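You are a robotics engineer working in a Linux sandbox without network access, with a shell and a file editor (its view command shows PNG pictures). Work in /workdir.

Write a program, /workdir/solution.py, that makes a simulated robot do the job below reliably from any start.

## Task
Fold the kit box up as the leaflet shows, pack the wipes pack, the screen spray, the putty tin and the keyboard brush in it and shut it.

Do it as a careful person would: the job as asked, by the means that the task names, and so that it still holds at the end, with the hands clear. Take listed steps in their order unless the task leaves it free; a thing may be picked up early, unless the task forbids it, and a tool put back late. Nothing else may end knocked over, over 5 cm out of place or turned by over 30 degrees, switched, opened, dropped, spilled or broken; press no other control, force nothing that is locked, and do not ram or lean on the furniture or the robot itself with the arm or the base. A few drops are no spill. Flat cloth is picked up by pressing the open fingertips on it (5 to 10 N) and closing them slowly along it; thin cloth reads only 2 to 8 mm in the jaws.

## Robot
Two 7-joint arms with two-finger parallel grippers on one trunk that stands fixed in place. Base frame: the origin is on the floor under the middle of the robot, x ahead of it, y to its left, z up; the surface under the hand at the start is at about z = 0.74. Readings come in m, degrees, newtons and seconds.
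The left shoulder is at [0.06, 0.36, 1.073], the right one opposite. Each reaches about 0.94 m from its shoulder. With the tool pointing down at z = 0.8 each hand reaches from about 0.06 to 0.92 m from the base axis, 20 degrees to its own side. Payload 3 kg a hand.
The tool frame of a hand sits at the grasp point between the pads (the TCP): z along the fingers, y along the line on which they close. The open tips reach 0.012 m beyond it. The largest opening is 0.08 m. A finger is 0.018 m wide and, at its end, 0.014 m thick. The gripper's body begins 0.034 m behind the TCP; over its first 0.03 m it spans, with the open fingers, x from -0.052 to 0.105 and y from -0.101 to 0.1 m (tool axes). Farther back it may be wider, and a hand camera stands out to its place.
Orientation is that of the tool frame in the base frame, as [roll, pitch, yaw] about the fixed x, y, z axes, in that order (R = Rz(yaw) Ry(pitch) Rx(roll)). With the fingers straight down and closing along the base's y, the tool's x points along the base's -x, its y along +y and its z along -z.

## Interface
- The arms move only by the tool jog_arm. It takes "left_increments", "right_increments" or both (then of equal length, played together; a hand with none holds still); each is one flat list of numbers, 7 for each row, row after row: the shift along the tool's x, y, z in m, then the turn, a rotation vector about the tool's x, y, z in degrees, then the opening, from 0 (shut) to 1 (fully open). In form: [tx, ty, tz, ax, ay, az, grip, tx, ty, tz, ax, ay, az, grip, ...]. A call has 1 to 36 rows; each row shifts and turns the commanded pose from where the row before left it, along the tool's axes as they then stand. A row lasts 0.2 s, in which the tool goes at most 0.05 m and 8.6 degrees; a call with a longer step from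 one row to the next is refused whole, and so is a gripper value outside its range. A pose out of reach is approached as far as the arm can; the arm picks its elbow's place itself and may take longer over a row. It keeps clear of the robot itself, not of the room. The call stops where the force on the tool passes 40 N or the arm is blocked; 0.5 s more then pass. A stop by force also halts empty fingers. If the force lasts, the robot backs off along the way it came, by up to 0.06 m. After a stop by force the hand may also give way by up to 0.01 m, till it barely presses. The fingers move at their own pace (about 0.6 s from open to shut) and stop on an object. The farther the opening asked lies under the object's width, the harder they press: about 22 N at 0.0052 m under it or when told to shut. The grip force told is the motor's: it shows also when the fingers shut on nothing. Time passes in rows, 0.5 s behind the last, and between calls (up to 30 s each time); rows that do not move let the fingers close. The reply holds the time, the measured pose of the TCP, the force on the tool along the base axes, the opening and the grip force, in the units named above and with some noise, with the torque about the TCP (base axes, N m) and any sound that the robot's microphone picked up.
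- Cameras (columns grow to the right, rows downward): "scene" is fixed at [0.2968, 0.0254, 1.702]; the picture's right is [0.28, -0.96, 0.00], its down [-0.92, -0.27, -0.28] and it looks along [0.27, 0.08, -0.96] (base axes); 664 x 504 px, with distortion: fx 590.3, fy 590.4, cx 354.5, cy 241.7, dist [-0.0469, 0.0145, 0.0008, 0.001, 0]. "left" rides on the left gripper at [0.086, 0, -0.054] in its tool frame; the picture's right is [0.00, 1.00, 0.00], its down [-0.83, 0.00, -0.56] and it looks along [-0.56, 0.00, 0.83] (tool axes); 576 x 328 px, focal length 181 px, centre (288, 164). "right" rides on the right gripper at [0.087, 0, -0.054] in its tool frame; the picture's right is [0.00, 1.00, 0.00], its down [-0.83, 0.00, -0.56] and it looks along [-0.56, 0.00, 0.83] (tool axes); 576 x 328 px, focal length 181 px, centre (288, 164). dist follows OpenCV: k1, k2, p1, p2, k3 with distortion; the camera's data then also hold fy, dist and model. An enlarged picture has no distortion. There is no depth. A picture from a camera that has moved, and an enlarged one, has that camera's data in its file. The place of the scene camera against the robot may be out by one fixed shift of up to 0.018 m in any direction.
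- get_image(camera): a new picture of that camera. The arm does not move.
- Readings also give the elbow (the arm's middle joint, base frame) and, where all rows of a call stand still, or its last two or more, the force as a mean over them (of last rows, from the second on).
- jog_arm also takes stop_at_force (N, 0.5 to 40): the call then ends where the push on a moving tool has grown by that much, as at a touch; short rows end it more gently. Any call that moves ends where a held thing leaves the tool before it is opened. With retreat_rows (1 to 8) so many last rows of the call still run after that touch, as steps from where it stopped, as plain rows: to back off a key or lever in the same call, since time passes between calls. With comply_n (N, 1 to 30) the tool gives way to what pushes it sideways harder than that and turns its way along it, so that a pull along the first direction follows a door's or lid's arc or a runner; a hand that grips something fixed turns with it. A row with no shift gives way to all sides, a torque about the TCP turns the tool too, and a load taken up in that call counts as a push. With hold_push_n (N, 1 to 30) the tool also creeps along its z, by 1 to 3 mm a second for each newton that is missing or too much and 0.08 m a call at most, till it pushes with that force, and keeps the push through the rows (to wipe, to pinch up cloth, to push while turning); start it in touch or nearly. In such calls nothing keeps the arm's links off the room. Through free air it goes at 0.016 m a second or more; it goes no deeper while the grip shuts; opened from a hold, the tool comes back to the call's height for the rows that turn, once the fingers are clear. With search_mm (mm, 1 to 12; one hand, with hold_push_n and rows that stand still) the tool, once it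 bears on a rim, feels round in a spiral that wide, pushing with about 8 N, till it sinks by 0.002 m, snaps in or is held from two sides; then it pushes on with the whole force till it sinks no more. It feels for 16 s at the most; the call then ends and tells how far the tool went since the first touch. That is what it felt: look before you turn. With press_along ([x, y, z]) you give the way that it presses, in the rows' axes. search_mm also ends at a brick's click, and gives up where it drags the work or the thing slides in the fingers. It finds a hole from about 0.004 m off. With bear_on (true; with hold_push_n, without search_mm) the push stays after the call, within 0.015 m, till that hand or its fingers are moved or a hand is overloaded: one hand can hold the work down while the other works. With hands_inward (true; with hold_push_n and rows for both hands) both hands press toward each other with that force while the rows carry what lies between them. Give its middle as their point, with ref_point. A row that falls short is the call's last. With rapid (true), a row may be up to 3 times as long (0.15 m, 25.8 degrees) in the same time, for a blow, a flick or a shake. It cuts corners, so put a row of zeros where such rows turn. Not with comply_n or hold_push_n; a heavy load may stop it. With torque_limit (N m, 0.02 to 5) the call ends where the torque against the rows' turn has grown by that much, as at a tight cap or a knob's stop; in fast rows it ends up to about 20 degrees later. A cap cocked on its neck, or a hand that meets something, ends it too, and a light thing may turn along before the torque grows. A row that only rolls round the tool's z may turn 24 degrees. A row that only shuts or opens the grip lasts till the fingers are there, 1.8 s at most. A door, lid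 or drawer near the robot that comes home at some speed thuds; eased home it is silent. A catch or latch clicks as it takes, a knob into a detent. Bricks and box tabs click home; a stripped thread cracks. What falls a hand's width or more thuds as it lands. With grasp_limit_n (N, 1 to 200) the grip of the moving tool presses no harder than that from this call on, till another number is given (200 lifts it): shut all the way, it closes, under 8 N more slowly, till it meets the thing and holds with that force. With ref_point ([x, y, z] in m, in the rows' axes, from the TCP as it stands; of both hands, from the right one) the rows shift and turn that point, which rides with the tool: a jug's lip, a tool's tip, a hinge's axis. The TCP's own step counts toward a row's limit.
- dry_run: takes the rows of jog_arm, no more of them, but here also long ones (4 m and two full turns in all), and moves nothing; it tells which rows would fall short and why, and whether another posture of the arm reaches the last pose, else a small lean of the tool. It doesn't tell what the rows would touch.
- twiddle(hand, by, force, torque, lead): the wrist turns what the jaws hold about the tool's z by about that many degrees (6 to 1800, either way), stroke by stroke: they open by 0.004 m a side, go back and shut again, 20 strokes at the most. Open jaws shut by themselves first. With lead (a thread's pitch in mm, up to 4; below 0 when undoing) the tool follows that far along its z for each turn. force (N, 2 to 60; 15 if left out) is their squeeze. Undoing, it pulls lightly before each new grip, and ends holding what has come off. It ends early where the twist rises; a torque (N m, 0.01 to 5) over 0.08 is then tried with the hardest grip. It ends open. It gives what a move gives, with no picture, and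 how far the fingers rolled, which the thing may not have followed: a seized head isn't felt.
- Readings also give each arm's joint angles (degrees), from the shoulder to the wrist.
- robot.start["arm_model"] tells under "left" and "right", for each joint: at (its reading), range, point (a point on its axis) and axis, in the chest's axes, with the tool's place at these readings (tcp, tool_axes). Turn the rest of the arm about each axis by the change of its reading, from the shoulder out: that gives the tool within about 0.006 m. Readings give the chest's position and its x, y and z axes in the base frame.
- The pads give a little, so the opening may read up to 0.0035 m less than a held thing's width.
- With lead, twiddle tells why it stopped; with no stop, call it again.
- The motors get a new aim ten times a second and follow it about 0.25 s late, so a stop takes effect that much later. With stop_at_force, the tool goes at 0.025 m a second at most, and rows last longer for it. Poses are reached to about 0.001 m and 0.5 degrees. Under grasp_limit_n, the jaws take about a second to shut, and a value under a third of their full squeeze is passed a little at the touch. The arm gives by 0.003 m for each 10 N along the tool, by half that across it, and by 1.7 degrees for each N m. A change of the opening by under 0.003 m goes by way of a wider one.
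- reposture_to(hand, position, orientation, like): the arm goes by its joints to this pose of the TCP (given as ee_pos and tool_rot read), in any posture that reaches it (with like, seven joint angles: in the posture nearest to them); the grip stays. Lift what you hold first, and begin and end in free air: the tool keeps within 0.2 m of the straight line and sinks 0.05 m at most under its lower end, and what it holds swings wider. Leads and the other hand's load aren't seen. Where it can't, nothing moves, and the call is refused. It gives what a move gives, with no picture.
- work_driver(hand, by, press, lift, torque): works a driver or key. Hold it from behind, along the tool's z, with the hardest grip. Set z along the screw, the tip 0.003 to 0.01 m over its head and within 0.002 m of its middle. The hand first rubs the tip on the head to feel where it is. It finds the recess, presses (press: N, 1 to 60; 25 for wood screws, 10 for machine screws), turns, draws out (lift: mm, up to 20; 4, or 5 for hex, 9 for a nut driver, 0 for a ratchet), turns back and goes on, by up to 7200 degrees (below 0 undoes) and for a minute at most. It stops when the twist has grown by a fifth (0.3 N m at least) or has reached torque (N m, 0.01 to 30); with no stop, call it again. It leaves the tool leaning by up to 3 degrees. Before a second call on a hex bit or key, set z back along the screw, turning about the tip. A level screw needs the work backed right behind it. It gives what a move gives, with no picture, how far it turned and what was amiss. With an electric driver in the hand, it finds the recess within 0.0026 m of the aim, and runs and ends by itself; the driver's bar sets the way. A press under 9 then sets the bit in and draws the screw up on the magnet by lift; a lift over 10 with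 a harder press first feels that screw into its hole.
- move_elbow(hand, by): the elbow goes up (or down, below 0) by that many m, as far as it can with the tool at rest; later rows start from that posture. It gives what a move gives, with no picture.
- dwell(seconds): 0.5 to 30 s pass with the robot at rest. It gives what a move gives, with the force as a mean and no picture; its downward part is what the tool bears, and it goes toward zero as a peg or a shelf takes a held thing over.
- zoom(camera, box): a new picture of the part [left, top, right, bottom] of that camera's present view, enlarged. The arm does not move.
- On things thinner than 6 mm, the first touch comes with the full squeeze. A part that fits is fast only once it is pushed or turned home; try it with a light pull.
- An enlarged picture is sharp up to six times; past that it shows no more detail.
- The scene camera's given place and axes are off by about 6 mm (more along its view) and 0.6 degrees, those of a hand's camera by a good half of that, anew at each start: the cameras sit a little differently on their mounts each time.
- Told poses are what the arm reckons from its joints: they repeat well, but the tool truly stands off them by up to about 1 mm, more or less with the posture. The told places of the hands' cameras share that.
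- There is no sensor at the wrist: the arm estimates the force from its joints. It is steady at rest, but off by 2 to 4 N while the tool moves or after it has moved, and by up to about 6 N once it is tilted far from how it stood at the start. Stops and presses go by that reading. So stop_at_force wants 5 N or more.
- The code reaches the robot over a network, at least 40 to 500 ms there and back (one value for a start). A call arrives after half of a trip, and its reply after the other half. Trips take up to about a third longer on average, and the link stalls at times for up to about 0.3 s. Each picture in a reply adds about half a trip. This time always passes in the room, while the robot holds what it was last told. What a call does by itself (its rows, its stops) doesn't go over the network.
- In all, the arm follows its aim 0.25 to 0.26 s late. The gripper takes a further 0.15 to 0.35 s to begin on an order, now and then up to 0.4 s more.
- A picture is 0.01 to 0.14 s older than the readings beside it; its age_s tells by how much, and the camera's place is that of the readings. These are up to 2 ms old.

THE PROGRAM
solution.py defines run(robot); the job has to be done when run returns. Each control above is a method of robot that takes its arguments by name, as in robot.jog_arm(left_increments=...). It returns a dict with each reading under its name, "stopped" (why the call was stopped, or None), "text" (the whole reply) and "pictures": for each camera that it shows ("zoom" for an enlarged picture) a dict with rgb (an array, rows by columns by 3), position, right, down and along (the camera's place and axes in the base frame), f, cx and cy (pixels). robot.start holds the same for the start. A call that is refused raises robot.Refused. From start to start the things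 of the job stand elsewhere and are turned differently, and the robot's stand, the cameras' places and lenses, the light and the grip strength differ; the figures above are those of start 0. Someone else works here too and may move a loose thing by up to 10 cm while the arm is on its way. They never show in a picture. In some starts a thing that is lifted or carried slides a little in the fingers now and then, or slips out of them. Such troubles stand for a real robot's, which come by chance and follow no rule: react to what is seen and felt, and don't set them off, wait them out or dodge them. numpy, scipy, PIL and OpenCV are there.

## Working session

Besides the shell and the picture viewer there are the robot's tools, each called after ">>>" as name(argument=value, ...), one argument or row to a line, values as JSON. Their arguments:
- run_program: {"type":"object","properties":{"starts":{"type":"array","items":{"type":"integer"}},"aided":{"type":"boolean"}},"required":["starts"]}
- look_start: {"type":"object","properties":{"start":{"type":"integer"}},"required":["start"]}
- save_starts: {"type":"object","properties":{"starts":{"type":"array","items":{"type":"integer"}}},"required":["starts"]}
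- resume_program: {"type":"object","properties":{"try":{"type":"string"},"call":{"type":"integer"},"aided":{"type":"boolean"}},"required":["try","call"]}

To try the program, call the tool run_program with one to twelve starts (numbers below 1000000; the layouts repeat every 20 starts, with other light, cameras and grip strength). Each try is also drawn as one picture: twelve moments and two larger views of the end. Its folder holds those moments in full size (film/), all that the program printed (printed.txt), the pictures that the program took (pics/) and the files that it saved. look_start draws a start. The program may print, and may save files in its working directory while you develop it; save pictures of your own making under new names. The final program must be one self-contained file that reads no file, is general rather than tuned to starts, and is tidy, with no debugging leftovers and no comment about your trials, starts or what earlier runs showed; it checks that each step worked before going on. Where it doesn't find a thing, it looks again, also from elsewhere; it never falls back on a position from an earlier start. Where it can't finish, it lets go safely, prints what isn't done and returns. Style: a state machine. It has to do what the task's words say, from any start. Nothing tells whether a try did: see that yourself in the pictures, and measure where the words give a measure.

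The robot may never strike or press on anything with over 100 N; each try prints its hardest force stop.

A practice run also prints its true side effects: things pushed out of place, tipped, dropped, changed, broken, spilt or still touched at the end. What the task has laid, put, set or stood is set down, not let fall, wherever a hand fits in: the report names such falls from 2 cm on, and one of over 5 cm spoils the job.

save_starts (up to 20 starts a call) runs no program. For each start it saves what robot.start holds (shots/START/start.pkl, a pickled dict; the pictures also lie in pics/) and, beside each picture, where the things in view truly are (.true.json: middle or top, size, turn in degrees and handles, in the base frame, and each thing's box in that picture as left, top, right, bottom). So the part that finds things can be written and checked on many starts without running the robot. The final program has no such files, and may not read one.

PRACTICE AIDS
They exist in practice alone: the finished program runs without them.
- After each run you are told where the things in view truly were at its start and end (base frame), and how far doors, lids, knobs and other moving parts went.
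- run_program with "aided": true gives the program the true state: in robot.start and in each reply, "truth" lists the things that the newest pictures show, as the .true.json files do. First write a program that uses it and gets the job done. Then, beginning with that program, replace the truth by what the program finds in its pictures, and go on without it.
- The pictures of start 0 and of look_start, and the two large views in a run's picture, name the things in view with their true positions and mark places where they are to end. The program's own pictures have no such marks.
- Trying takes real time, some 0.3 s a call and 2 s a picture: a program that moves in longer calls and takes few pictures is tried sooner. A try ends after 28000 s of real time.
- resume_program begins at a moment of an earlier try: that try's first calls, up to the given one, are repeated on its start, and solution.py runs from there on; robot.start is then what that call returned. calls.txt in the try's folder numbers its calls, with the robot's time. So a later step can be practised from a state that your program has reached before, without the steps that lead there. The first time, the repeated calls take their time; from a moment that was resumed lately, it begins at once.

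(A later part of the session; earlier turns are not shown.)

View /workdir/tmp/a.png

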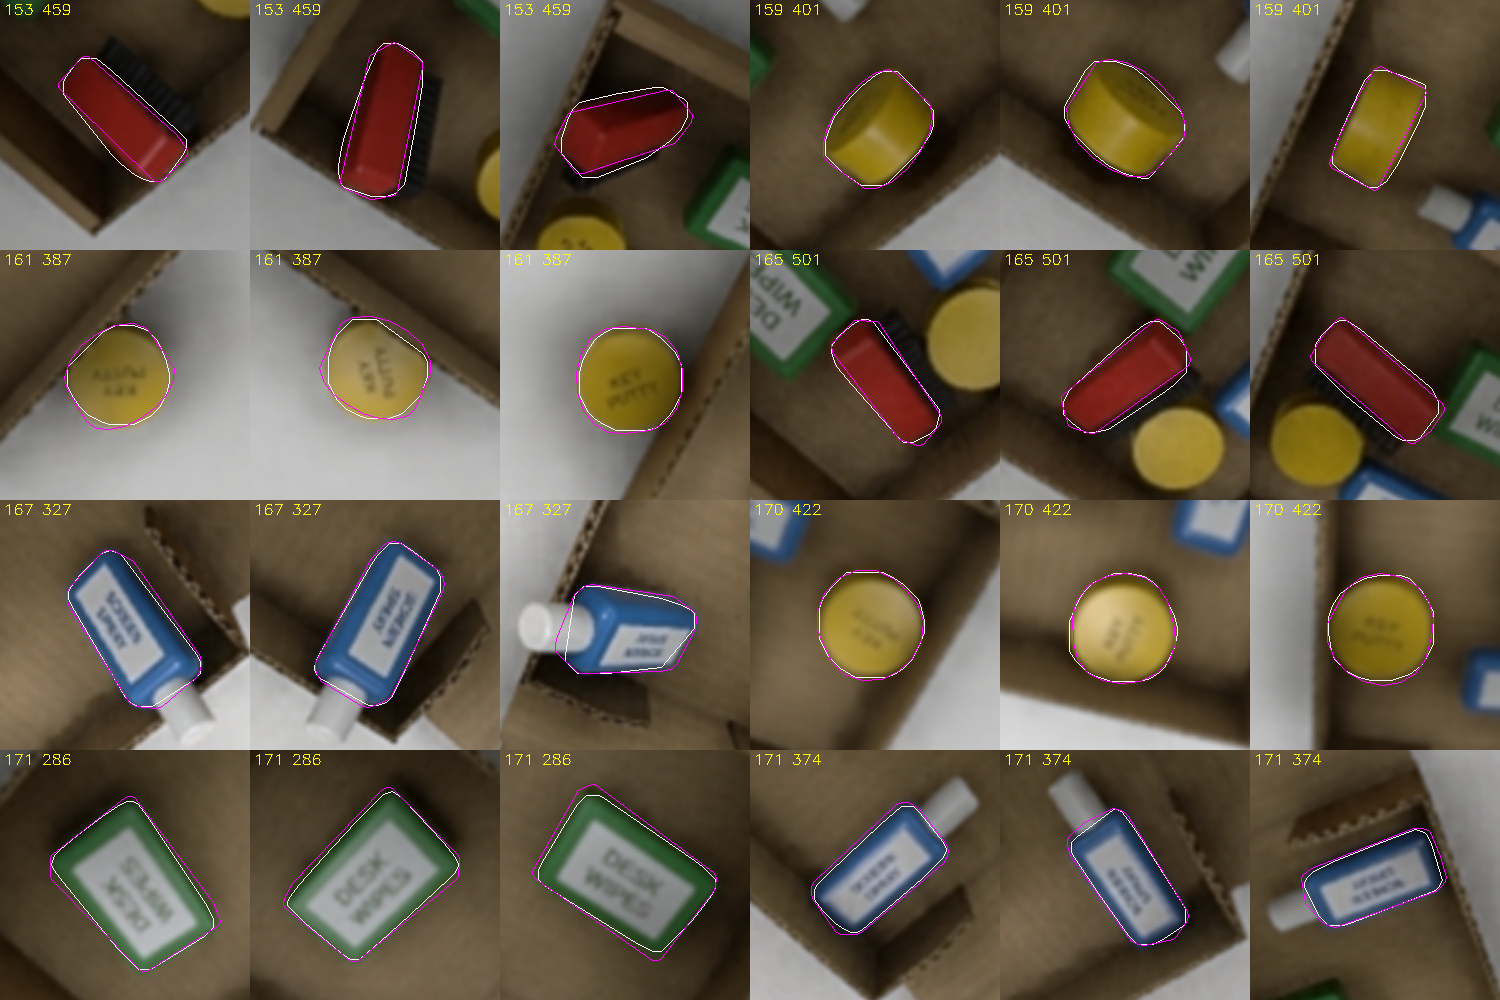

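```bash
cd /workdir && cp tmp/final_112.py solution.py && wc -l src/*.py && cat src/d_things.py
```

```text
   168 src/a_base.py
   243 src/b_vision.py
   206 src/c_arms.py
   277 src/d_things.py
  1130 src/e_job.py
  2024 total


# --------------------------------------------------------------------- the table and the things

Table = namedtuple('Table', 'near right left')
Kind = namedtuple('Kind', 'hue hue_range saturation size body trim slot')
Spot = namedtuple('Spot', 'p R flat', defaults=(True,))
Sighting = namedtuple('Sighting', 'spot miss scale facing', defaults=(0 * X,))
Grasp = namedtuple('Grasp', 'hand pose shift width tight')
Needs = namedtuple('Needs', 'yaw supported zones front_reach lid_reach')
GRIP_HEIGHT = 7.0
CARD_HUE = 33
COMPASS = np.array([cs(a) for a in range(0, 360, 10)])
UP_AND_DOWN = COMPASS[abs(COMPASS[:, 0]) < 0.2]


def rounded(length, width, height, radius, bevel=0.0, x=0.0, y=0.0):
    """The corners of a block with rounded upright edges and bevelled level ones, standing on (x, y)."""
    return np.array([(x + (radius - inset) * c + np.sign(c) * (length / 2 - radius),
                      y + (radius - inset) * s + np.sign(s) * (width / 2 - radius), z)
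                     for z, inset in ((0, bevel), (bevel, 0), (height - bevel, 0), (height, bevel))
                     for c, s in map(cs, np.arange(11.25, 360, 22.5))])


# In packing order. Each has its length along x; body is its coloured part and trim the rest.
THINGS = {
    'wipes pack': Kind(115, 28, 0.3, (70, 46, 20), rounded(70, 46, 20, 4, 3), None, (-32, -22)),
    'screen spray': Kind(212, 10, 0.4, (83, 30, 20), rounded(62, 30, 20, 7, 4, x=-10.5),
                         np.array([(x, 8 * c, 10 + 8 * s) for x in (21, 41.5) for c, s in COMPASS[::3]]), (-24.5, 37)),
    'putty tin': Kind(47, 7, 0.62, (44, 44, 21), rounded(44, 44, 21, 22, 1), None, (41, 30)),
    'keyboard brush': Kind(5, 11, 0.45, (60, 32, 18), rounded(60, 18, 18, 3, 2, y=-7),
                           rounded(54, 12, 14, 1, y=10), (33.5, -29)),
}


def find_table(views, box, cell=4.0):
    """The rectangle round the box that holds the most white and the least else."""
    xs, ys = np.arange(120, box.x + 130, cell), np.arange(box.y - 600, box.y + 600, cell)
    white = 0
    for view in views:
        high, low = view.rgb.max(2), view.rgb.min(2)
        plain = (low > 0.8 * high) & (low > 0.35 * np.percentile(low, 95))
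        seen = view.free * (1 - cv2.dilate(view.silhouette(box.solids()), square(5)))
        white = white + view.from_above(np.float32(np.where(plain, 1, -1) * seen), xs, ys)
    sums = (np.clip(white, -1, 1) - 0.05)[::-1].cumsum(0)[::-1].cumsum(1)
    half = len(ys) // 2
    i = (sums[:, half:].max(1) - sums[:, :half].min(1)).argmax()
    right, left = sums[i, :half].argmin(), half + sums[i, half:].argmax()
    return Table(xs[i] - cell / 2, ys[right] + cell / 2, ys[left] + cell / 2)


def patch(view, kind, height, wanted):
    """The hull of the largest patch of a thing's colour at a wanted place, and that place.

    Specks whose hue is close to the card's do not count.
    """
    hue, saturation, value = np.moveaxis(cv2.cvtColor(view.rgb, cv2.COLOR_RGB2HSV), 2, 0)
    tinged = (abs(wrap(hue - kind.hue)) < kind.hue_range) & (saturation > 0.6 * kind.saturation) & (value > 20)
    tinged &= (cv2.morphologyEx(np.uint8(tinged), cv2.MORPH_OPEN, square(3)) > 0) | (abs(hue - CARD_HUE) > 25)
    count, labels, _, centres = cv2.connectedComponentsWithStats(cv2.dilate(np.uint8(tinged), square(5)))
    sizes = np.bincount(labels[tinged & (saturation > kind.saturation)], minlength=count)
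    for label in np.argsort(-sizes)[:6]:
        point, scale = view.ground(centres[label], height)
        if sizes[label] > max(15, 80 * scale ** 2) and wanted(point):
            return cv2.convexHull(np.int32(np.argwhere(tinged & (labels == label))[:, ::-1]))[:, 0], point
    return None, None


def fit_thing(kind, outlines, guess, sigma, compass=COMPASS):
    """Shifts and turns a thing, each way about as far as sigma allows, till it fills its hull in each view."""
    def gauge(view, hull):
        reach, place = (hull @ compass.T).max(0) + 0.5, view.place()
        scale = view.focal[0] / max((guess.p - place[0]) @ place[1][:, 2], 30)
        return scale, lambda corners: ((view.project(corners, place) @ compass.T).max(0) - reach) / scale

    def spot(change):
        return guess._replace(p=guess.p + guess.R @ (sigma * change)[:3], R=guess.R @ from_rotvec((sigma * change)[3:]))

    def misses(change):
        p, R, _ = spot(change)
        return np.concatenate([measure(p + kind.body @ R.T) for measure in gauges])

    scales, gauges = zip(*(gauge(*outline) for outline in outlines))
    change = least_squares(lambda c: np.r_[misses(c), c], np.zeros(6), loss='soft_l1', max_nfev=30).x
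    return Sighting(spot(change), float(np.sqrt(np.mean(misses(change) ** 2))), max(scales))


def turned_round(kind, spot):
    """The other way round that a thing can lie with its body in the same place."""
    return spot._replace(p=spot.p + spot.R @ (kind.body.mean(0) * (2, 2, 0)), R=spot.R @ rot(Z, 180))


def trim_contrast(view, kind, spot, scale):
    """How clearly four fifths of the outline of a thing's trim show, or NaN if it is out of sight."""
    outline = cv2.convexHull(np.float32(view.project(spot.p + kind.trim @ spot.R.T)))[:, 0]
    points, directions = rim_samples(outline, 0.5)
    normals = directions[:, 1::-1] * (1, -1) * (1.5 + 2 * scale)
    lines = points[:, None, :2] + normals[:, None] * np.linspace(-1, 1, 9)[:, None]
    body = cv2.dilate(view.silhouette([spot.p + kind.body @ spot.R.T]), square(3))
    shown = sample(view.free * (1 - body), lines).min(1) > 0.99
    if shown.mean() < 0.15:
        return math.nan
    light = sample(np.log(view.rgb.sum(2) + 30), lines[shown])
    return np.percentile(abs(light[:, 2:] - light[:, :-2]).max(1), 20)


def sight(view, name, wanted, floor=0.0):
    """Where a thing lies flat, floor mm over the table, if the view shows it at a wanted place."""
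    kind = THINGS[name]
    hull, point = patch(view, kind, floor + kind.size[2] / 2, wanted)
    if hull is None:
        return None
    guesses = [Spot(vec(*(point - R @ kind.body.mean(0))[:2], TABLE + floor), R)
               for R in (rot(Z, a) for a in (0, 60, 120))]
    best = min((fit_thing(kind, [(view, hull)], guess, vec(30, 30, 0, 0, 0, 60)) for guess in guesses),
               key=lambda s: s.miss)
    if kind.trim is None or best.miss > 3:
        return best
    this, other = (trim_contrast(view, kind, spot, best.scale) + 0.01
                   for spot in (best.spot, turned_round(kind, best.spot)))
    return best._replace(facing=np.nan_to_num(math.log(this / other)) * best.spot.R[:, 0])


def make_out(name, views, near):
    """How a thing lies, stands or leans, if at least two of the views show it near a point."""
    kind = THINGS[name]
    patches = [(view, *patch(view, kind, 20, lambda point: np.linalg.norm(point - near) < 90)) for view in views]
    outlines = [(view, hull) for view, hull, _ in patches if hull is not None]
    if len(outlines) < 2:
        return None
    middle = np.mean([point for _, hull, point in patches if hull is not None], 0)
    turns = [rot(Z, yaw) @ rot(axis, tilt) for yaw in range(0, 180, 45) for axis in (X, Y) for tilt in (-30, 30, 90)]
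    return min((fit_thing(kind, outlines, Spot(middle - R @ kind.body.mean(0), R, False), vec(30, 30, 30, 60, 60, 60))
                for R in turns), key=lambda s: s.miss).spot


def blend(name, sightings, facing):
    """The best sighting's spot, turned to face this way, at the mean place of those that agree with it."""
    spots = [s.spot if s.spot.R[:, 0] @ facing >= 0 else turned_round(THINGS[name], s.spot) for s in sightings]
    weights, places = np.array([s.scale / (s.miss + 1) for s in sightings]), np.array([spot.p for spot in spots])
    weights *= np.linalg.norm(places - places[weights.argmax()], axis=1) < 13
    return spots[weights.argmax()]._replace(p=np.average(places, 0, weights))


def body_of(name, spot):
    return spot.p + THINGS[name].body @ spot.R.T


def bulk(name, spot):
    """The corners of a whole thing where it is; unless it lies flat, with its trim on either side."""
    length, width, height = THINGS[name].size
    block = rounded(length, width, height, width / 2 if length == width else 3)
    spots = [spot] if spot.flat else [spot, turned_round(THINGS[name], spot)]
    return np.concatenate([p + block @ R.T for p, R, _ in spots])


class Relief:
    """How high the solids on the table reach, seen from above, and what comes close to them."""

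    CELL, MARGINS = 2.0, (0, 2, 4, 6, 9)

    def __init__(self, solids):
        heights = np.zeros((600, 800), np.float32)
        for corners in solids:
            for share in np.linspace(0, 1, 6):
                top = np.interp(share, (0, 1), (corners[:, 2].min(), corners[:, 2].max()))
                self.draw(heights, corners, top, top - np.ptp(corners[:, 2]) / 5)
        discs = (cv2.getStructuringElement(cv2.MORPH_ELLIPSE, (2 * r + 1,) * 2) for r in self.MARGINS)
        self.widened = [cv2.dilate(heights, disc) for disc in discs]

    def cells(self, points):
        return np.int32(np.round(points[..., 1::-1] / self.CELL)) + (400, 0)

    def draw(self, heights, corners, top, level):
        """Raises to top the cells under that part of a solid which lies over a level."""
        high, low = corners[corners[:, 2] >= level], corners[corners[:, 2] < level]
        shares = (high[:, None, 2] - level) / (high[:, None, 2] - low[:, 2])
        cuts = (high[:, None] + shares[..., None] * (low - high[:, None])).reshape(-1, 3)
        mask = np.zeros(heights.shape, np.uint8)
        cv2.fillConvexPoly(mask, cv2.convexHull(self.cells(np.r_[high, cuts])), 1)
        np.maximum(heights, mask * np.float32(top - TABLE), out=heights)

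    def crowding(self, points):
        """0 for points that are well clear; the closer they come, the more."""
        column, row = np.clip(self.cells(points), 0, (799, 599)).T
        return sum(weight * np.clip((heights[row, column] + TABLE - points[:, 2]).max() / 4, 0, 1)
                   for weight, heights in zip((60, 20, 8, 3, 1), self.widened))


def underside(opening):
    """Points on and between the fingers, and on the lower faces of the hand, in tool axes."""
    fingers = [(x, s * (opening / 2 + out), z) for x in (-9, 0, 9) for s in (1, -1)
               for out, z in ((0, 12), (7, 12), (FINGER_THICKNESS, 12), (FINGER_THICKNESS + 4, 0))]
    fingers += [(x, y, 12) for x in (-8, 0, 8) for y in np.arange(-opening / 2, opening / 2, 2)]
    body = [(x, y, -34) for x in (-28, 28) for y in range(-100, 101, 20)]
    camera = [(x, y, -38) for x in (50, 75, 105) for y in (-20, 0, 20)] + [(-57, y, -43) for y in (-15, 15)]
    return np.array(fingers, float), np.array(body + camera, float)


def choose_grasp(name, spot, hands, relief):
    """The grasp of a thing that keeps best clear of its neighbours and of the leaflet behind them.

    The open jaws may stand off the thing's middle; they then come to it while they close. Where
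    they cannot keep clear, they open as little as will do. A thing that does not lie flat is
    taken any way round, the narrower the better.
    """
    length, width, _ = THINGS[name].size
    heading = math.degrees(math.atan2(spot.R[1, 0], spot.R[0, 0]))
    corners, middle, options = bulk(name, spot), spot.p + (GRIP_HEIGHT + 12) * Z, []
    if not spot.flat:
        middle = corners.mean(0) + max(9, np.ptp(corners[:, 2]) / 2 - 28) * Z
    for rank, hand in enumerate(hands):
        side = 1 if hand == 'left' else -1
        for turn in [wrap(side * heading + 42, 180) - 42] if spot.flat and length > width else range(-120, 50, 15):
            R = upright(180 + side * turn)
            span = width if spot.flat else np.ptp(corners @ R[:, 1])
            for opening in np.minimum(span + vec(7, 14, 28, 78), 78) if span <= 71 else ():
                fingers, body = underside(opening)
                room = (opening - span) / 2 - 3.5
                for shift in (0, -room, room):
                    p = middle + shift * R[:, 1]
                    beyond = (p + body @ R.T)[:, 0].max() - middle[0]
                    low, high = (relief.crowding(p + points @ R.T) for points in (fingers, body))
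                    cost = (2 * low + high + span + max(0, beyond - 80) / 2 + 6 / (room - abs(shift) + 1)
                            + 3 * room * (low > 35) + abs(shift) / 20 + 8 * rank + abs(turn + 15) / 50)
                    grasp = Grasp(hand, Pose(p, R, opening), -shift * R[:, 1], span, low > 35 or high > 15)
                    options.append((cost, grasp))
    return min(options, key=lambda option: option[0])[1]


def choose_place(box, needs, table, solids, farthest, shoulders):
    """The place on the table that best meets a step's needs, or None if the box may as well stay.

    The supported points of the box must lie on the table and its zones (far, front and back limit)
    clear of the solids and the bench. Each reach is a point with its least and most distance from a
    shoulder. Without a wanted yaw, the box is not turned and not brought nearer.
    """
    wanted = box.yaw if needs.yaw is None else needs.yaw * box.hand

    def over(amount):
        return np.maximum(amount, 0)

    def cost(x, y, yaw):
        c, s = np.cos(np.radians(yaw)), np.sin(np.radians(yaw))

        def room(u, v):
            return x + c * u - s * v * box.hand, y + s * u + c * v * box.hand

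        total = 0.02 * np.hypot(x - box.x, y - box.y) + 0.2 * (yaw - wanted) ** 2 + 3 * over(x - farthest)
        for px, py in (room(*point) for point in needs.supported):
            total += 3 * over(np.maximum.reduce([table.near - px, table.right - py, py - table.left]) + 6)
        for _, py in (room(0, end) for zone in needs.zones for end in zone[1:]):
            total += 3 * over(table.right - 25 - py)
        for shoulder, reaches in zip(shoulders, (needs.front_reach, needs.lid_reach)):
            for point, least, most in reaches:
                px, py = room(*point)
                distance = np.hypot(px - shoulder[0], py - shoulder[1])
                total += 0.04 * (over(least - distance) ** 2 + over(distance - most) ** 2)
        for corners in solids:
            gap = np.inf
            for px, py in corners[16:32:2, :2]:
                u, v = c * (px - x) + s * (py - y), (c * (py - y) - s * (px - x)) * box.hand
                for far, front, back in needs.zones:
                    gap = np.minimum(gap, np.maximum.reduce([u - far, front - v, v - back]))
            total += 3 * over(8 - gap) + 0.1 * over(50 - gap)
        return total

    if needs.yaw is None:
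        x, y, _ = box.world([(u, v, 0) for u in (0, 20, 30, 40, 50, 60) for v in range(-200, 201, 5)]).T
        grid = x, y, np.full(len(x), wanted)
    else:
        grid = np.meshgrid(np.arange(table.near + 60, 620, 6), np.arange(table.right, table.left, 8),
                           wanted + np.arange(-14.0, 15, 2))
    costs = cost(*grid)
    if cost(box.x, box.y, box.yaw) < costs.min() + 10:
        return None
    return box.changed({name: values.flat[costs.argmin()] for name, values in zip(('x', 'y', 'yaw'), grid)})
```

```bash
cd /workdir && cat tmp/in1.py; cat tmp/x3.py; cat mk.sh; cat tmp/ed.py; cat dev/rec.py
```

```text
exec(open('/workdir/tmp/lk.py').read().split("if __name__")[0])
import re, os
NAMES = {'wp': 'wipes pack', 'ss': 'screen spray', 'pt': 'putty tin', 'kb': 'keyboard brush'}
def cases(batch='113'):
    for d in sorted(glob.glob(f'/workdir/runs/{batch}_start*')):
        run = os.path.basename(d); R = load(run); last = None
        for n, k in re.findall(r'TROUBLE-INSP (\d+) (\w+)', open(d + '/log.txt').read()):
            n = int(n); name = NAMES[k]; vs = [v for v in R['views'] if v[0] <= n][-3:]
            s = [s for s in R['snaps'].values() if s['n'] <= n][-1]
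            T = {}
            for _, x, tr in vs: T.update({t['name']: t for t in tr or []})
            t = T[name]; c = np.array(t['centre']) * 1000
            if last is not None and np.linalg.norm(c - last) < 2: continue
            last = c
            yield run, n, name, views_of(dict(seen=[x for _, x, _ in vs], cams=s['cameras'])), mkbox(s['box']), c, t, s
if __name__ == '__main__':
    tiles = []
    for run, n, name, vs, box, c, t, s in cases():
        kind = THINGS[name]
        ps = [(v, *patch(v, kind, 20, lambda p: np.linalg.norm(p - c) < 90)) for v in vs]; ol = [(v, h) for v, h, _ in ps if h is not None]
        mid = np.mean([p for _, h, p in ps if h is not None], 0); fl = 3 * (abs(box.local(c)[:2]) < 80).all()
        flat = min((fit_thing(kind, ol, Spot(vec(*(mid - R @ kind.body.mean(0))[:2], TABLE + fl), R), vec(30, 30, 0, 0, 0, 60)) for R in (rot(Z, a) for a in (0, 60, 120))), key=lambda s: s.miss)
        sp = make_out(name, vs, c); free = fit_thing(kind, ol, sp, vec(1, 1, 1, 1, 1, 1))
        single = [sight(v, name, lambda p: np.linalg.norm(p - c) < 90, fl) for v in vs]
        print(run[-3:], n, name[:5], box.local(c).round(), t['tilt'], f'flat {flat.miss:.1f} free {free.miss:.1f}', [round(x.miss, 1) for x in single if x])
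        if (run[-3:], n) in (('171', 286), ('171', 374), ('161', 387), ('170', 422), ('159', 401), ('153', 459), ('167', 327), ('165', 501)):
            for v, h in ol:
                k = 3; im = cv2.resize(np.clip(v.rgb[..., ::-1], 0, 255).astype('u1'), None, fx=k, fy=k, interpolation=cv2.INTER_CUBIC)
                cv2.polylines(im, [np.int32(h * k + 1)], True, (255, 255, 255), 1); cv2.polylines(im, [cv2.convexHull(np.int32((v.project(body_of(name, sp)) + .5) * k))], True, (255, 0, 255), 1)
                x, y = np.int32(h.mean(0) * k); im = cv2.copyMakeBorder(im, 125, 125, 125, 125, 0)[y:y + 250, x:x + 250].copy(); cv2.putText(im, f'{run[-3:]} {n}', (3, 14), 0, .5, (0, 255, 255), 1); tiles.append(im)
    while len(tiles) % 6: tiles.append(0 * tiles[0])
    cv2.imwrite('/workdir/tmp/a.png', np.concatenate([np.concatenate(tiles[i:i + 6], 1) for i in range(0, len(tiles), 6)]))


class Drop(DevJob):
    SALT = 0
    def truth_of(s, name):
        return [(s.box.local(np.array(x['centre']) * 1000).round(), round(wrap(x['yaw'] - s.box.yaw, 180)), x['tilt']) for x in s.robot.truth if x['name'] == name]
    def inspect_thing(s):
        try: return super().inspect_thing()
        finally:
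            name = s.chosen[-1]; sp = s.spots[name]; b = body_of(name, sp)
            say('TROUBLE-INSP', s.robot.n, short(name), 'flat' if sp.flat else 'ASKEW', s.box.local(b.mean(0)).round(), f'top{b[:, 2].max() - TABLE:.0f} tilt{math.degrees(math.acos(min(1, abs(sp.R[2, 2])))):.0f}', *s.truth_of(name))
    def pack_thing(s):
        arms, hand, name, grip = s.arms, s.load.hand, s.chosen[-1], s.held
        if not hasattr(s, 'rng'):
            s.rng = np.random.default_rng(int(abs(sum(s.robot.start['left_ee_pos']) * 1e4)) + s.SALT)
            s.drop = {list(THINGS)[i] for i in s.rng.choice(4, 3, replace=False)}
        if name not in s.drop: return super().pack_thing()
        s.drop.remove(name); s.load = s.load._replace(lift=s.over_lid())
        poses = arms.plan_rows({hand: s.way_to_slot(hand, name, grip)}, 25, 8)[hand][1:]
        inside = [i for i, p in enumerate(poses) if (abs(s.box.local(p.p)[:2]) < (110, 110)).all()]
        i = int(s.rng.choice(inside[:-1] or inside)); w = THINGS[name].size[1] + 6
        arms.carrying = False
        arms.move({hand: poses[:i] + [p._replace(opening=w) for p in poses[i:i + 2]]}, step=25.1, rest=4)
        arms.grip(hand, 0); s.robot.get_image(camera=hand)
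        say('TROUBLE-DROP', short(name), s.box.local(poses[i].p).round(), *s.truth_of(name))
        raise Trouble('dropped')
#!/bin/bash
# mk.sh 'practice arguments' [extra file]
cd /workdir; cat src/*.py | sed -e "s/    def run(self):/    def run(self, first):/; s/state, failures = 'survey', Counter()/state, failures = first, Counter()/; s/state = getattr(self, state)()/state = self.step(state)/" > solution.py
cat dev/rec.py $2 >> solution.py; printf "\n\ndef run(robot):\n    practice(robot, $1)\n" >> solution.py; python3 -m py_compile solution.py && date
def sub(path, old, new, count=1):
    s = open(path).read()
    assert s.count(old) >= 1, (path, old[:60])
    if count == 1: assert s.count(old) == 1, ('many', old[:60])
    open(path, 'w').write(s.replace(old, new))
def cut(path, a, b, new=''):
    s = open(path).read(); i = s.index(a); j = s.index(b, i) if b else len(s)
    open(path, 'w').write(s[:i] + new + s[j:])
B, V, A, D, E, R = ['/workdir/' + p for p in ('src/a_base.py', 'src/b_vision.py', 'src/c_arms.py', 'src/d_things.py', 'src/e_job.py', 'dev/rec.py')]


# ======================================================================= practice-only recorder
import pickle, os, copy
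np.set_printoptions(precision=1, suppress=True, linewidth=200)
TN = {'kit box front wall': 'front', 'kit box wall top': 'rim', 'kit box inner wall': 'inner', 'kit box back wall': 'back', 'kit box lid': 'lid', 'kit box lid flap': 'flap'}
def short(n): return ''.join(w[0] for w in n.split()) if ' ' in n else n[:2]
def seg_gap(a, b):
    t = np.linspace(0, 1, 12)[:, None]; A = a[0] + t * (a[1] - a[0]); B = b[0] + t * (b[1] - b[0])
    return np.linalg.norm(A[:, None] - B[None], axis=2).min() - a[2] - b[2]
PN = 'upper fore strut j6 wrist flange bar cam block fA fB'.split()
def gap_of(parts):
    n = len(parts) // 2
    t = np.linspace(0, 1, 12)[:, None]; P = np.array([a + t * (b - a) for a, b, r in parts]); r = np.array([p[2] for p in parts])
    D = np.linalg.norm(P[:n, None, :, None] - P[None, n:, None], axis=-1).min((2, 3)) - r[:n, None] - r[n:]
    i, j = np.unravel_index(D.argmin(), D.shape)
    return D[i, j], PN[i], PN[j]
class Rec:
    def __init__(s, robot):
        s.r = robot; s.start = robot.start; s.Refused = robot.Refused; s.truth = []; s.n = 0; s.job = None; s.calls = []; s.gap = (999,); s.verbose = False; s.fmax = 0
    def __getattr__(s, name):
        def f(**kw):
            r = getattr(s.r, name)(**kw); s.n += 1
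            if r.get('truth'): s.truth = r['truth']
            s.calls.append((name, kw, {k: v for k, v in r.items() if k != 'pictures'}))
            if 'left_ee_pos' in r and s.job:
                s.job.arms.reading = r; s.gap = min(s.gap, gap_of(s.job.arms.parts()))
                s.fmax = max(s.fmax, *[np.linalg.norm(r[h + '_ft_force']) for h in HANDS])
            ex = [l[:170] for l in r['text'].split('\n') if any(k in l for k in ('heard', 'out of reach', 'stopped in', 'left the'))]
            if ex: say('   !', s.n, ex)
            if s.verbose and name == 'jog_arm': s.job.log('     .')
            return r
        return f
LINES = []
def say(*a): LINES.append(' '.join(map(str, a)))
def plain(o):
    if isinstance(o, tuple) and hasattr(o, '_fields'): return ('NT', type(o).__name__, [plain(v) for v in o])
    if isinstance(o, dict): return {k: plain(v) for k, v in o.items()}
    if isinstance(o, (list, tuple)): return type(o)(plain(v) for v in o)
    return o
def rich(o):
    if isinstance(o, tuple) and len(o) == 3 and isinstance(o[0], str) and o[0] == 'NT': return globals()[o[1]](*[rich(v) for v in o[2]])
    if isinstance(o, dict): return {k: rich(v) for k, v in o.items()}
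    if isinstance(o, (list, tuple)): return type(o)(rich(v) for v in o)
    return o
class DevJob(Job):
    def __init__(s, robot):
        rec = Rec(robot); super().__init__(rec); rec.job = s; s.looks = []; s.snaps = {}; s.views = []; s.trail = []
    def true_state(s):
        out = {}
        for t in s.robot.truth:
            n = t['name']
            if n == 'kit box': out['pose'] = (np.array(t['centre']) * 1000, t['yaw'], t['tilt'])
            elif 'now' in t:
                if n in TN: out[TN[n]] = t['now']
                else:
                    w = n.split()[2:]; far = (w[0] == 'right') == (s.box.hand > 0)
                    out[('far ' if far else 'near ') + ' '.join(w[1:]).replace('side', 'wall').replace('lid wing', 'wing')] = t['now']
        return out
    def log(s, tag):
        a = s.arms; out = f"{tag} #{s.robot.n} t={a.reading['t']:.0f}"
        if s.box is None: return say(out)
        for h, k in ((s.front_hand, 'F'), (s.lid_hand, 'D')):
            out += f" {k}{np.round(s.box.local(a.pose(h).p))}{np.round(np.array(a.reading[h + '_ft_force']) @ s.box.axes)}w{a.opening(h):.0f}"
        out = out.replace('. ', ' ').replace('.]', ']').replace('  ', ' ').replace('  ', ' ').replace('[ ', '[')
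        T = s.true_state(); p = T.pop('pose', None)
        say(out, ' '.join(f'{short(n)}={v:.0f}' for n, v in sorted(T.items()) if abs(v) > 0.6), f'box{s.box.local(p[0])} tilt{p[2]}' if p else '')
    def view(s, camera):
        v = super().view(camera); x = (camera, {k: w for k, w in vars(v).items() if k in ('told', 'focal', 'centre', 'dist')}, np.uint8(np.clip(v.raw, 0, 255)), v.free > 0.5, s.true_state() if s.box else None)
        s.seen = getattr(s, 'seen', []) + [x]; s.views.append((s.robot.n, x, s.robot.truth))
        return v
    def note_things(s, views, *a):
        seen = super().note_things(views, *a); T = {t['name']: t for t in s.robot.truth}
        say(f'  things #{s.robot.n}', *[f"{short(n)}{s.box.local(s.spots[n].p)[:2].round()}" + (f"e{(s.spots[n].p[:2] - np.array(T[n]['centre'][:2]) * 1000).round()}" if n in T else '') for n in seen]); return seen
    def look(s, *a, **k):
        before = s.box; s.seen = s.seen[-2:] if 'views' in k or len(a) > 1 else []
        try: return super().look(*a, **k)
        finally:
            T = {}
            for x in s.seen: T.update(x[4])
            p = T.pop('pose', None)
            s.looks.append(dict(n=s.robot.n, before=vars(before), after=vars(s.box), args=(a[:1], {}), seen=s.seen, cams={n: vars(c).copy() for n, c in s.cameras.items()}))
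            say(f"  look #{s.robot.n} sh{LAST[0].share:.2f}/{LAST[0].count} at {s.box.x:.0f},{s.box.y:.0f},{s.box.yaw:.0f}", f"err{-s.box.local(p[0])[:2]} {wrap(s.box.yaw - p[1], 180):.1f}" if p else '',
                  ' '.join(f"{short(n)}={v:.0f}" + (f"/{T[n]:.0f}" if n in T else '') for n, v in s.box.folds.items() if (abs(v) > 0.6 or abs(T.get(n, 0)) > 2) and not (v == 90 and abs(T.get(n, 90) - 90) < 3)))
    def snap(s, state):
        key = state if state not in s.snaps else f'{state}@{s.robot.n}'
        s.snaps[key] = dict(n=s.robot.n, box=s.box and dict(vars(s.box)), cameras={n: dict(vars(c)) for n, c in s.cameras.items()}, aim={h: tuple(p) for h, p in s.arms.aim.items()},
                            carrying=s.arms.carrying, clicks=s.arms.clicks, extra=plain({k: v for k, v in vars(s).items() if k in KEEP}))
    def step(s, state):
        if state == s.stop or s.fails >= s.tries: return 'done'
        s.snap(state); s.robot.gap = (999,); s.robot.fmax = 0; n0 = s.robot.n; mark = ''
        try: return getattr(s, state)()
        except Trouble as t:
            say('TROUBLE', state, t); s.log('   at'); s.fails += 1; mark = '!'
            if s.fails >= s.tries: return 'done'
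            raise
        finally:
            g = s.robot.gap; sw = [round(s.arms.chains[h].elbow_circle(s.arms.chains[h].forward(s.arms.angles(h))[1])[0]) for h in HANDS]
            say(f"== {state} #{n0}-{s.robot.n} t={s.arms.reading['t']:.0f} gap {g[0]:.0f}{g[1:]} fmax {s.robot.fmax:.0f} sw{sw}")
            s.trail.append(short(state.replace('_', ' ')) + f'{n0}' + mark + (f'(gap{g[0]:.0f})' if g[0] < 20 else '') + (f'(f{s.robot.fmax:.0f})' if s.robot.fmax > 38 else ''))
    def save(s):
        pickle.dump(dict(snaps=s.snaps, calls=s.robot.calls, looks=s.looks, views=s.views, start={k: v for k, v in s.robot.start.items() if k != 'pictures'}), open('rec.pkl', 'wb'))
        open('log.txt', 'w').write('\n'.join(LINES) + '\n')
    def restore(s, folder, state):
        v = pickle.load(open(f'/workdir/runs/{folder}/rec.pkl', 'rb'))['snaps'][state]; b = v['box']
        s.box = Box(b['x'], b['y'], b['yaw'], b['hand'], b['folds']); s.robot.n = v['n']
        for n, c in v['cameras'].items(): vars(s.cameras[n]).update(c)
        s.arms.aim = {h: Pose(*p) for h, p in v['aim'].items()}; vars(s).update(rich(v['extra'])); s.arms.carrying = v.get('carrying', False); s.arms.clicks = v.get('clicks', 0)
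KEEP = ('front_hand', 'lid_hand', 'table', 'spots', 'packed', 'holding', 'farthest', 'load', 'held', 'facing', 'cleared', 'troubled', 'chosen')
LAST = [None]; _fit = fit_box
def fit_box(*a, **k):
    LAST[0] = _fit(*a, **k); return LAST[0]
def practice(robot, resume=None, state='survey', stop=None, tries=1, verbose=False, cls=None, loud=False, then=None):
    if resume and 'arm_model' not in robot.start:
        robot.start['arm_model'] = pickle.load(open(f'/workdir/runs/{resume}/rec.pkl', 'rb'))['start']['arm_model']
    job = (cls or DevJob)(robot); job.robot.verbose = verbose; job.stop = stop; job.tries = tries; job.fails = 0
    if resume: job.restore(resume, state)
    try: job.run(then or state.split('@')[0])
    finally:
        job.snap('end'); job.save()
        print('\n'.join(l for l in LINES if loud or l.startswith('TROUBLE'))); print(' '.join(job.trail))
    return job
```

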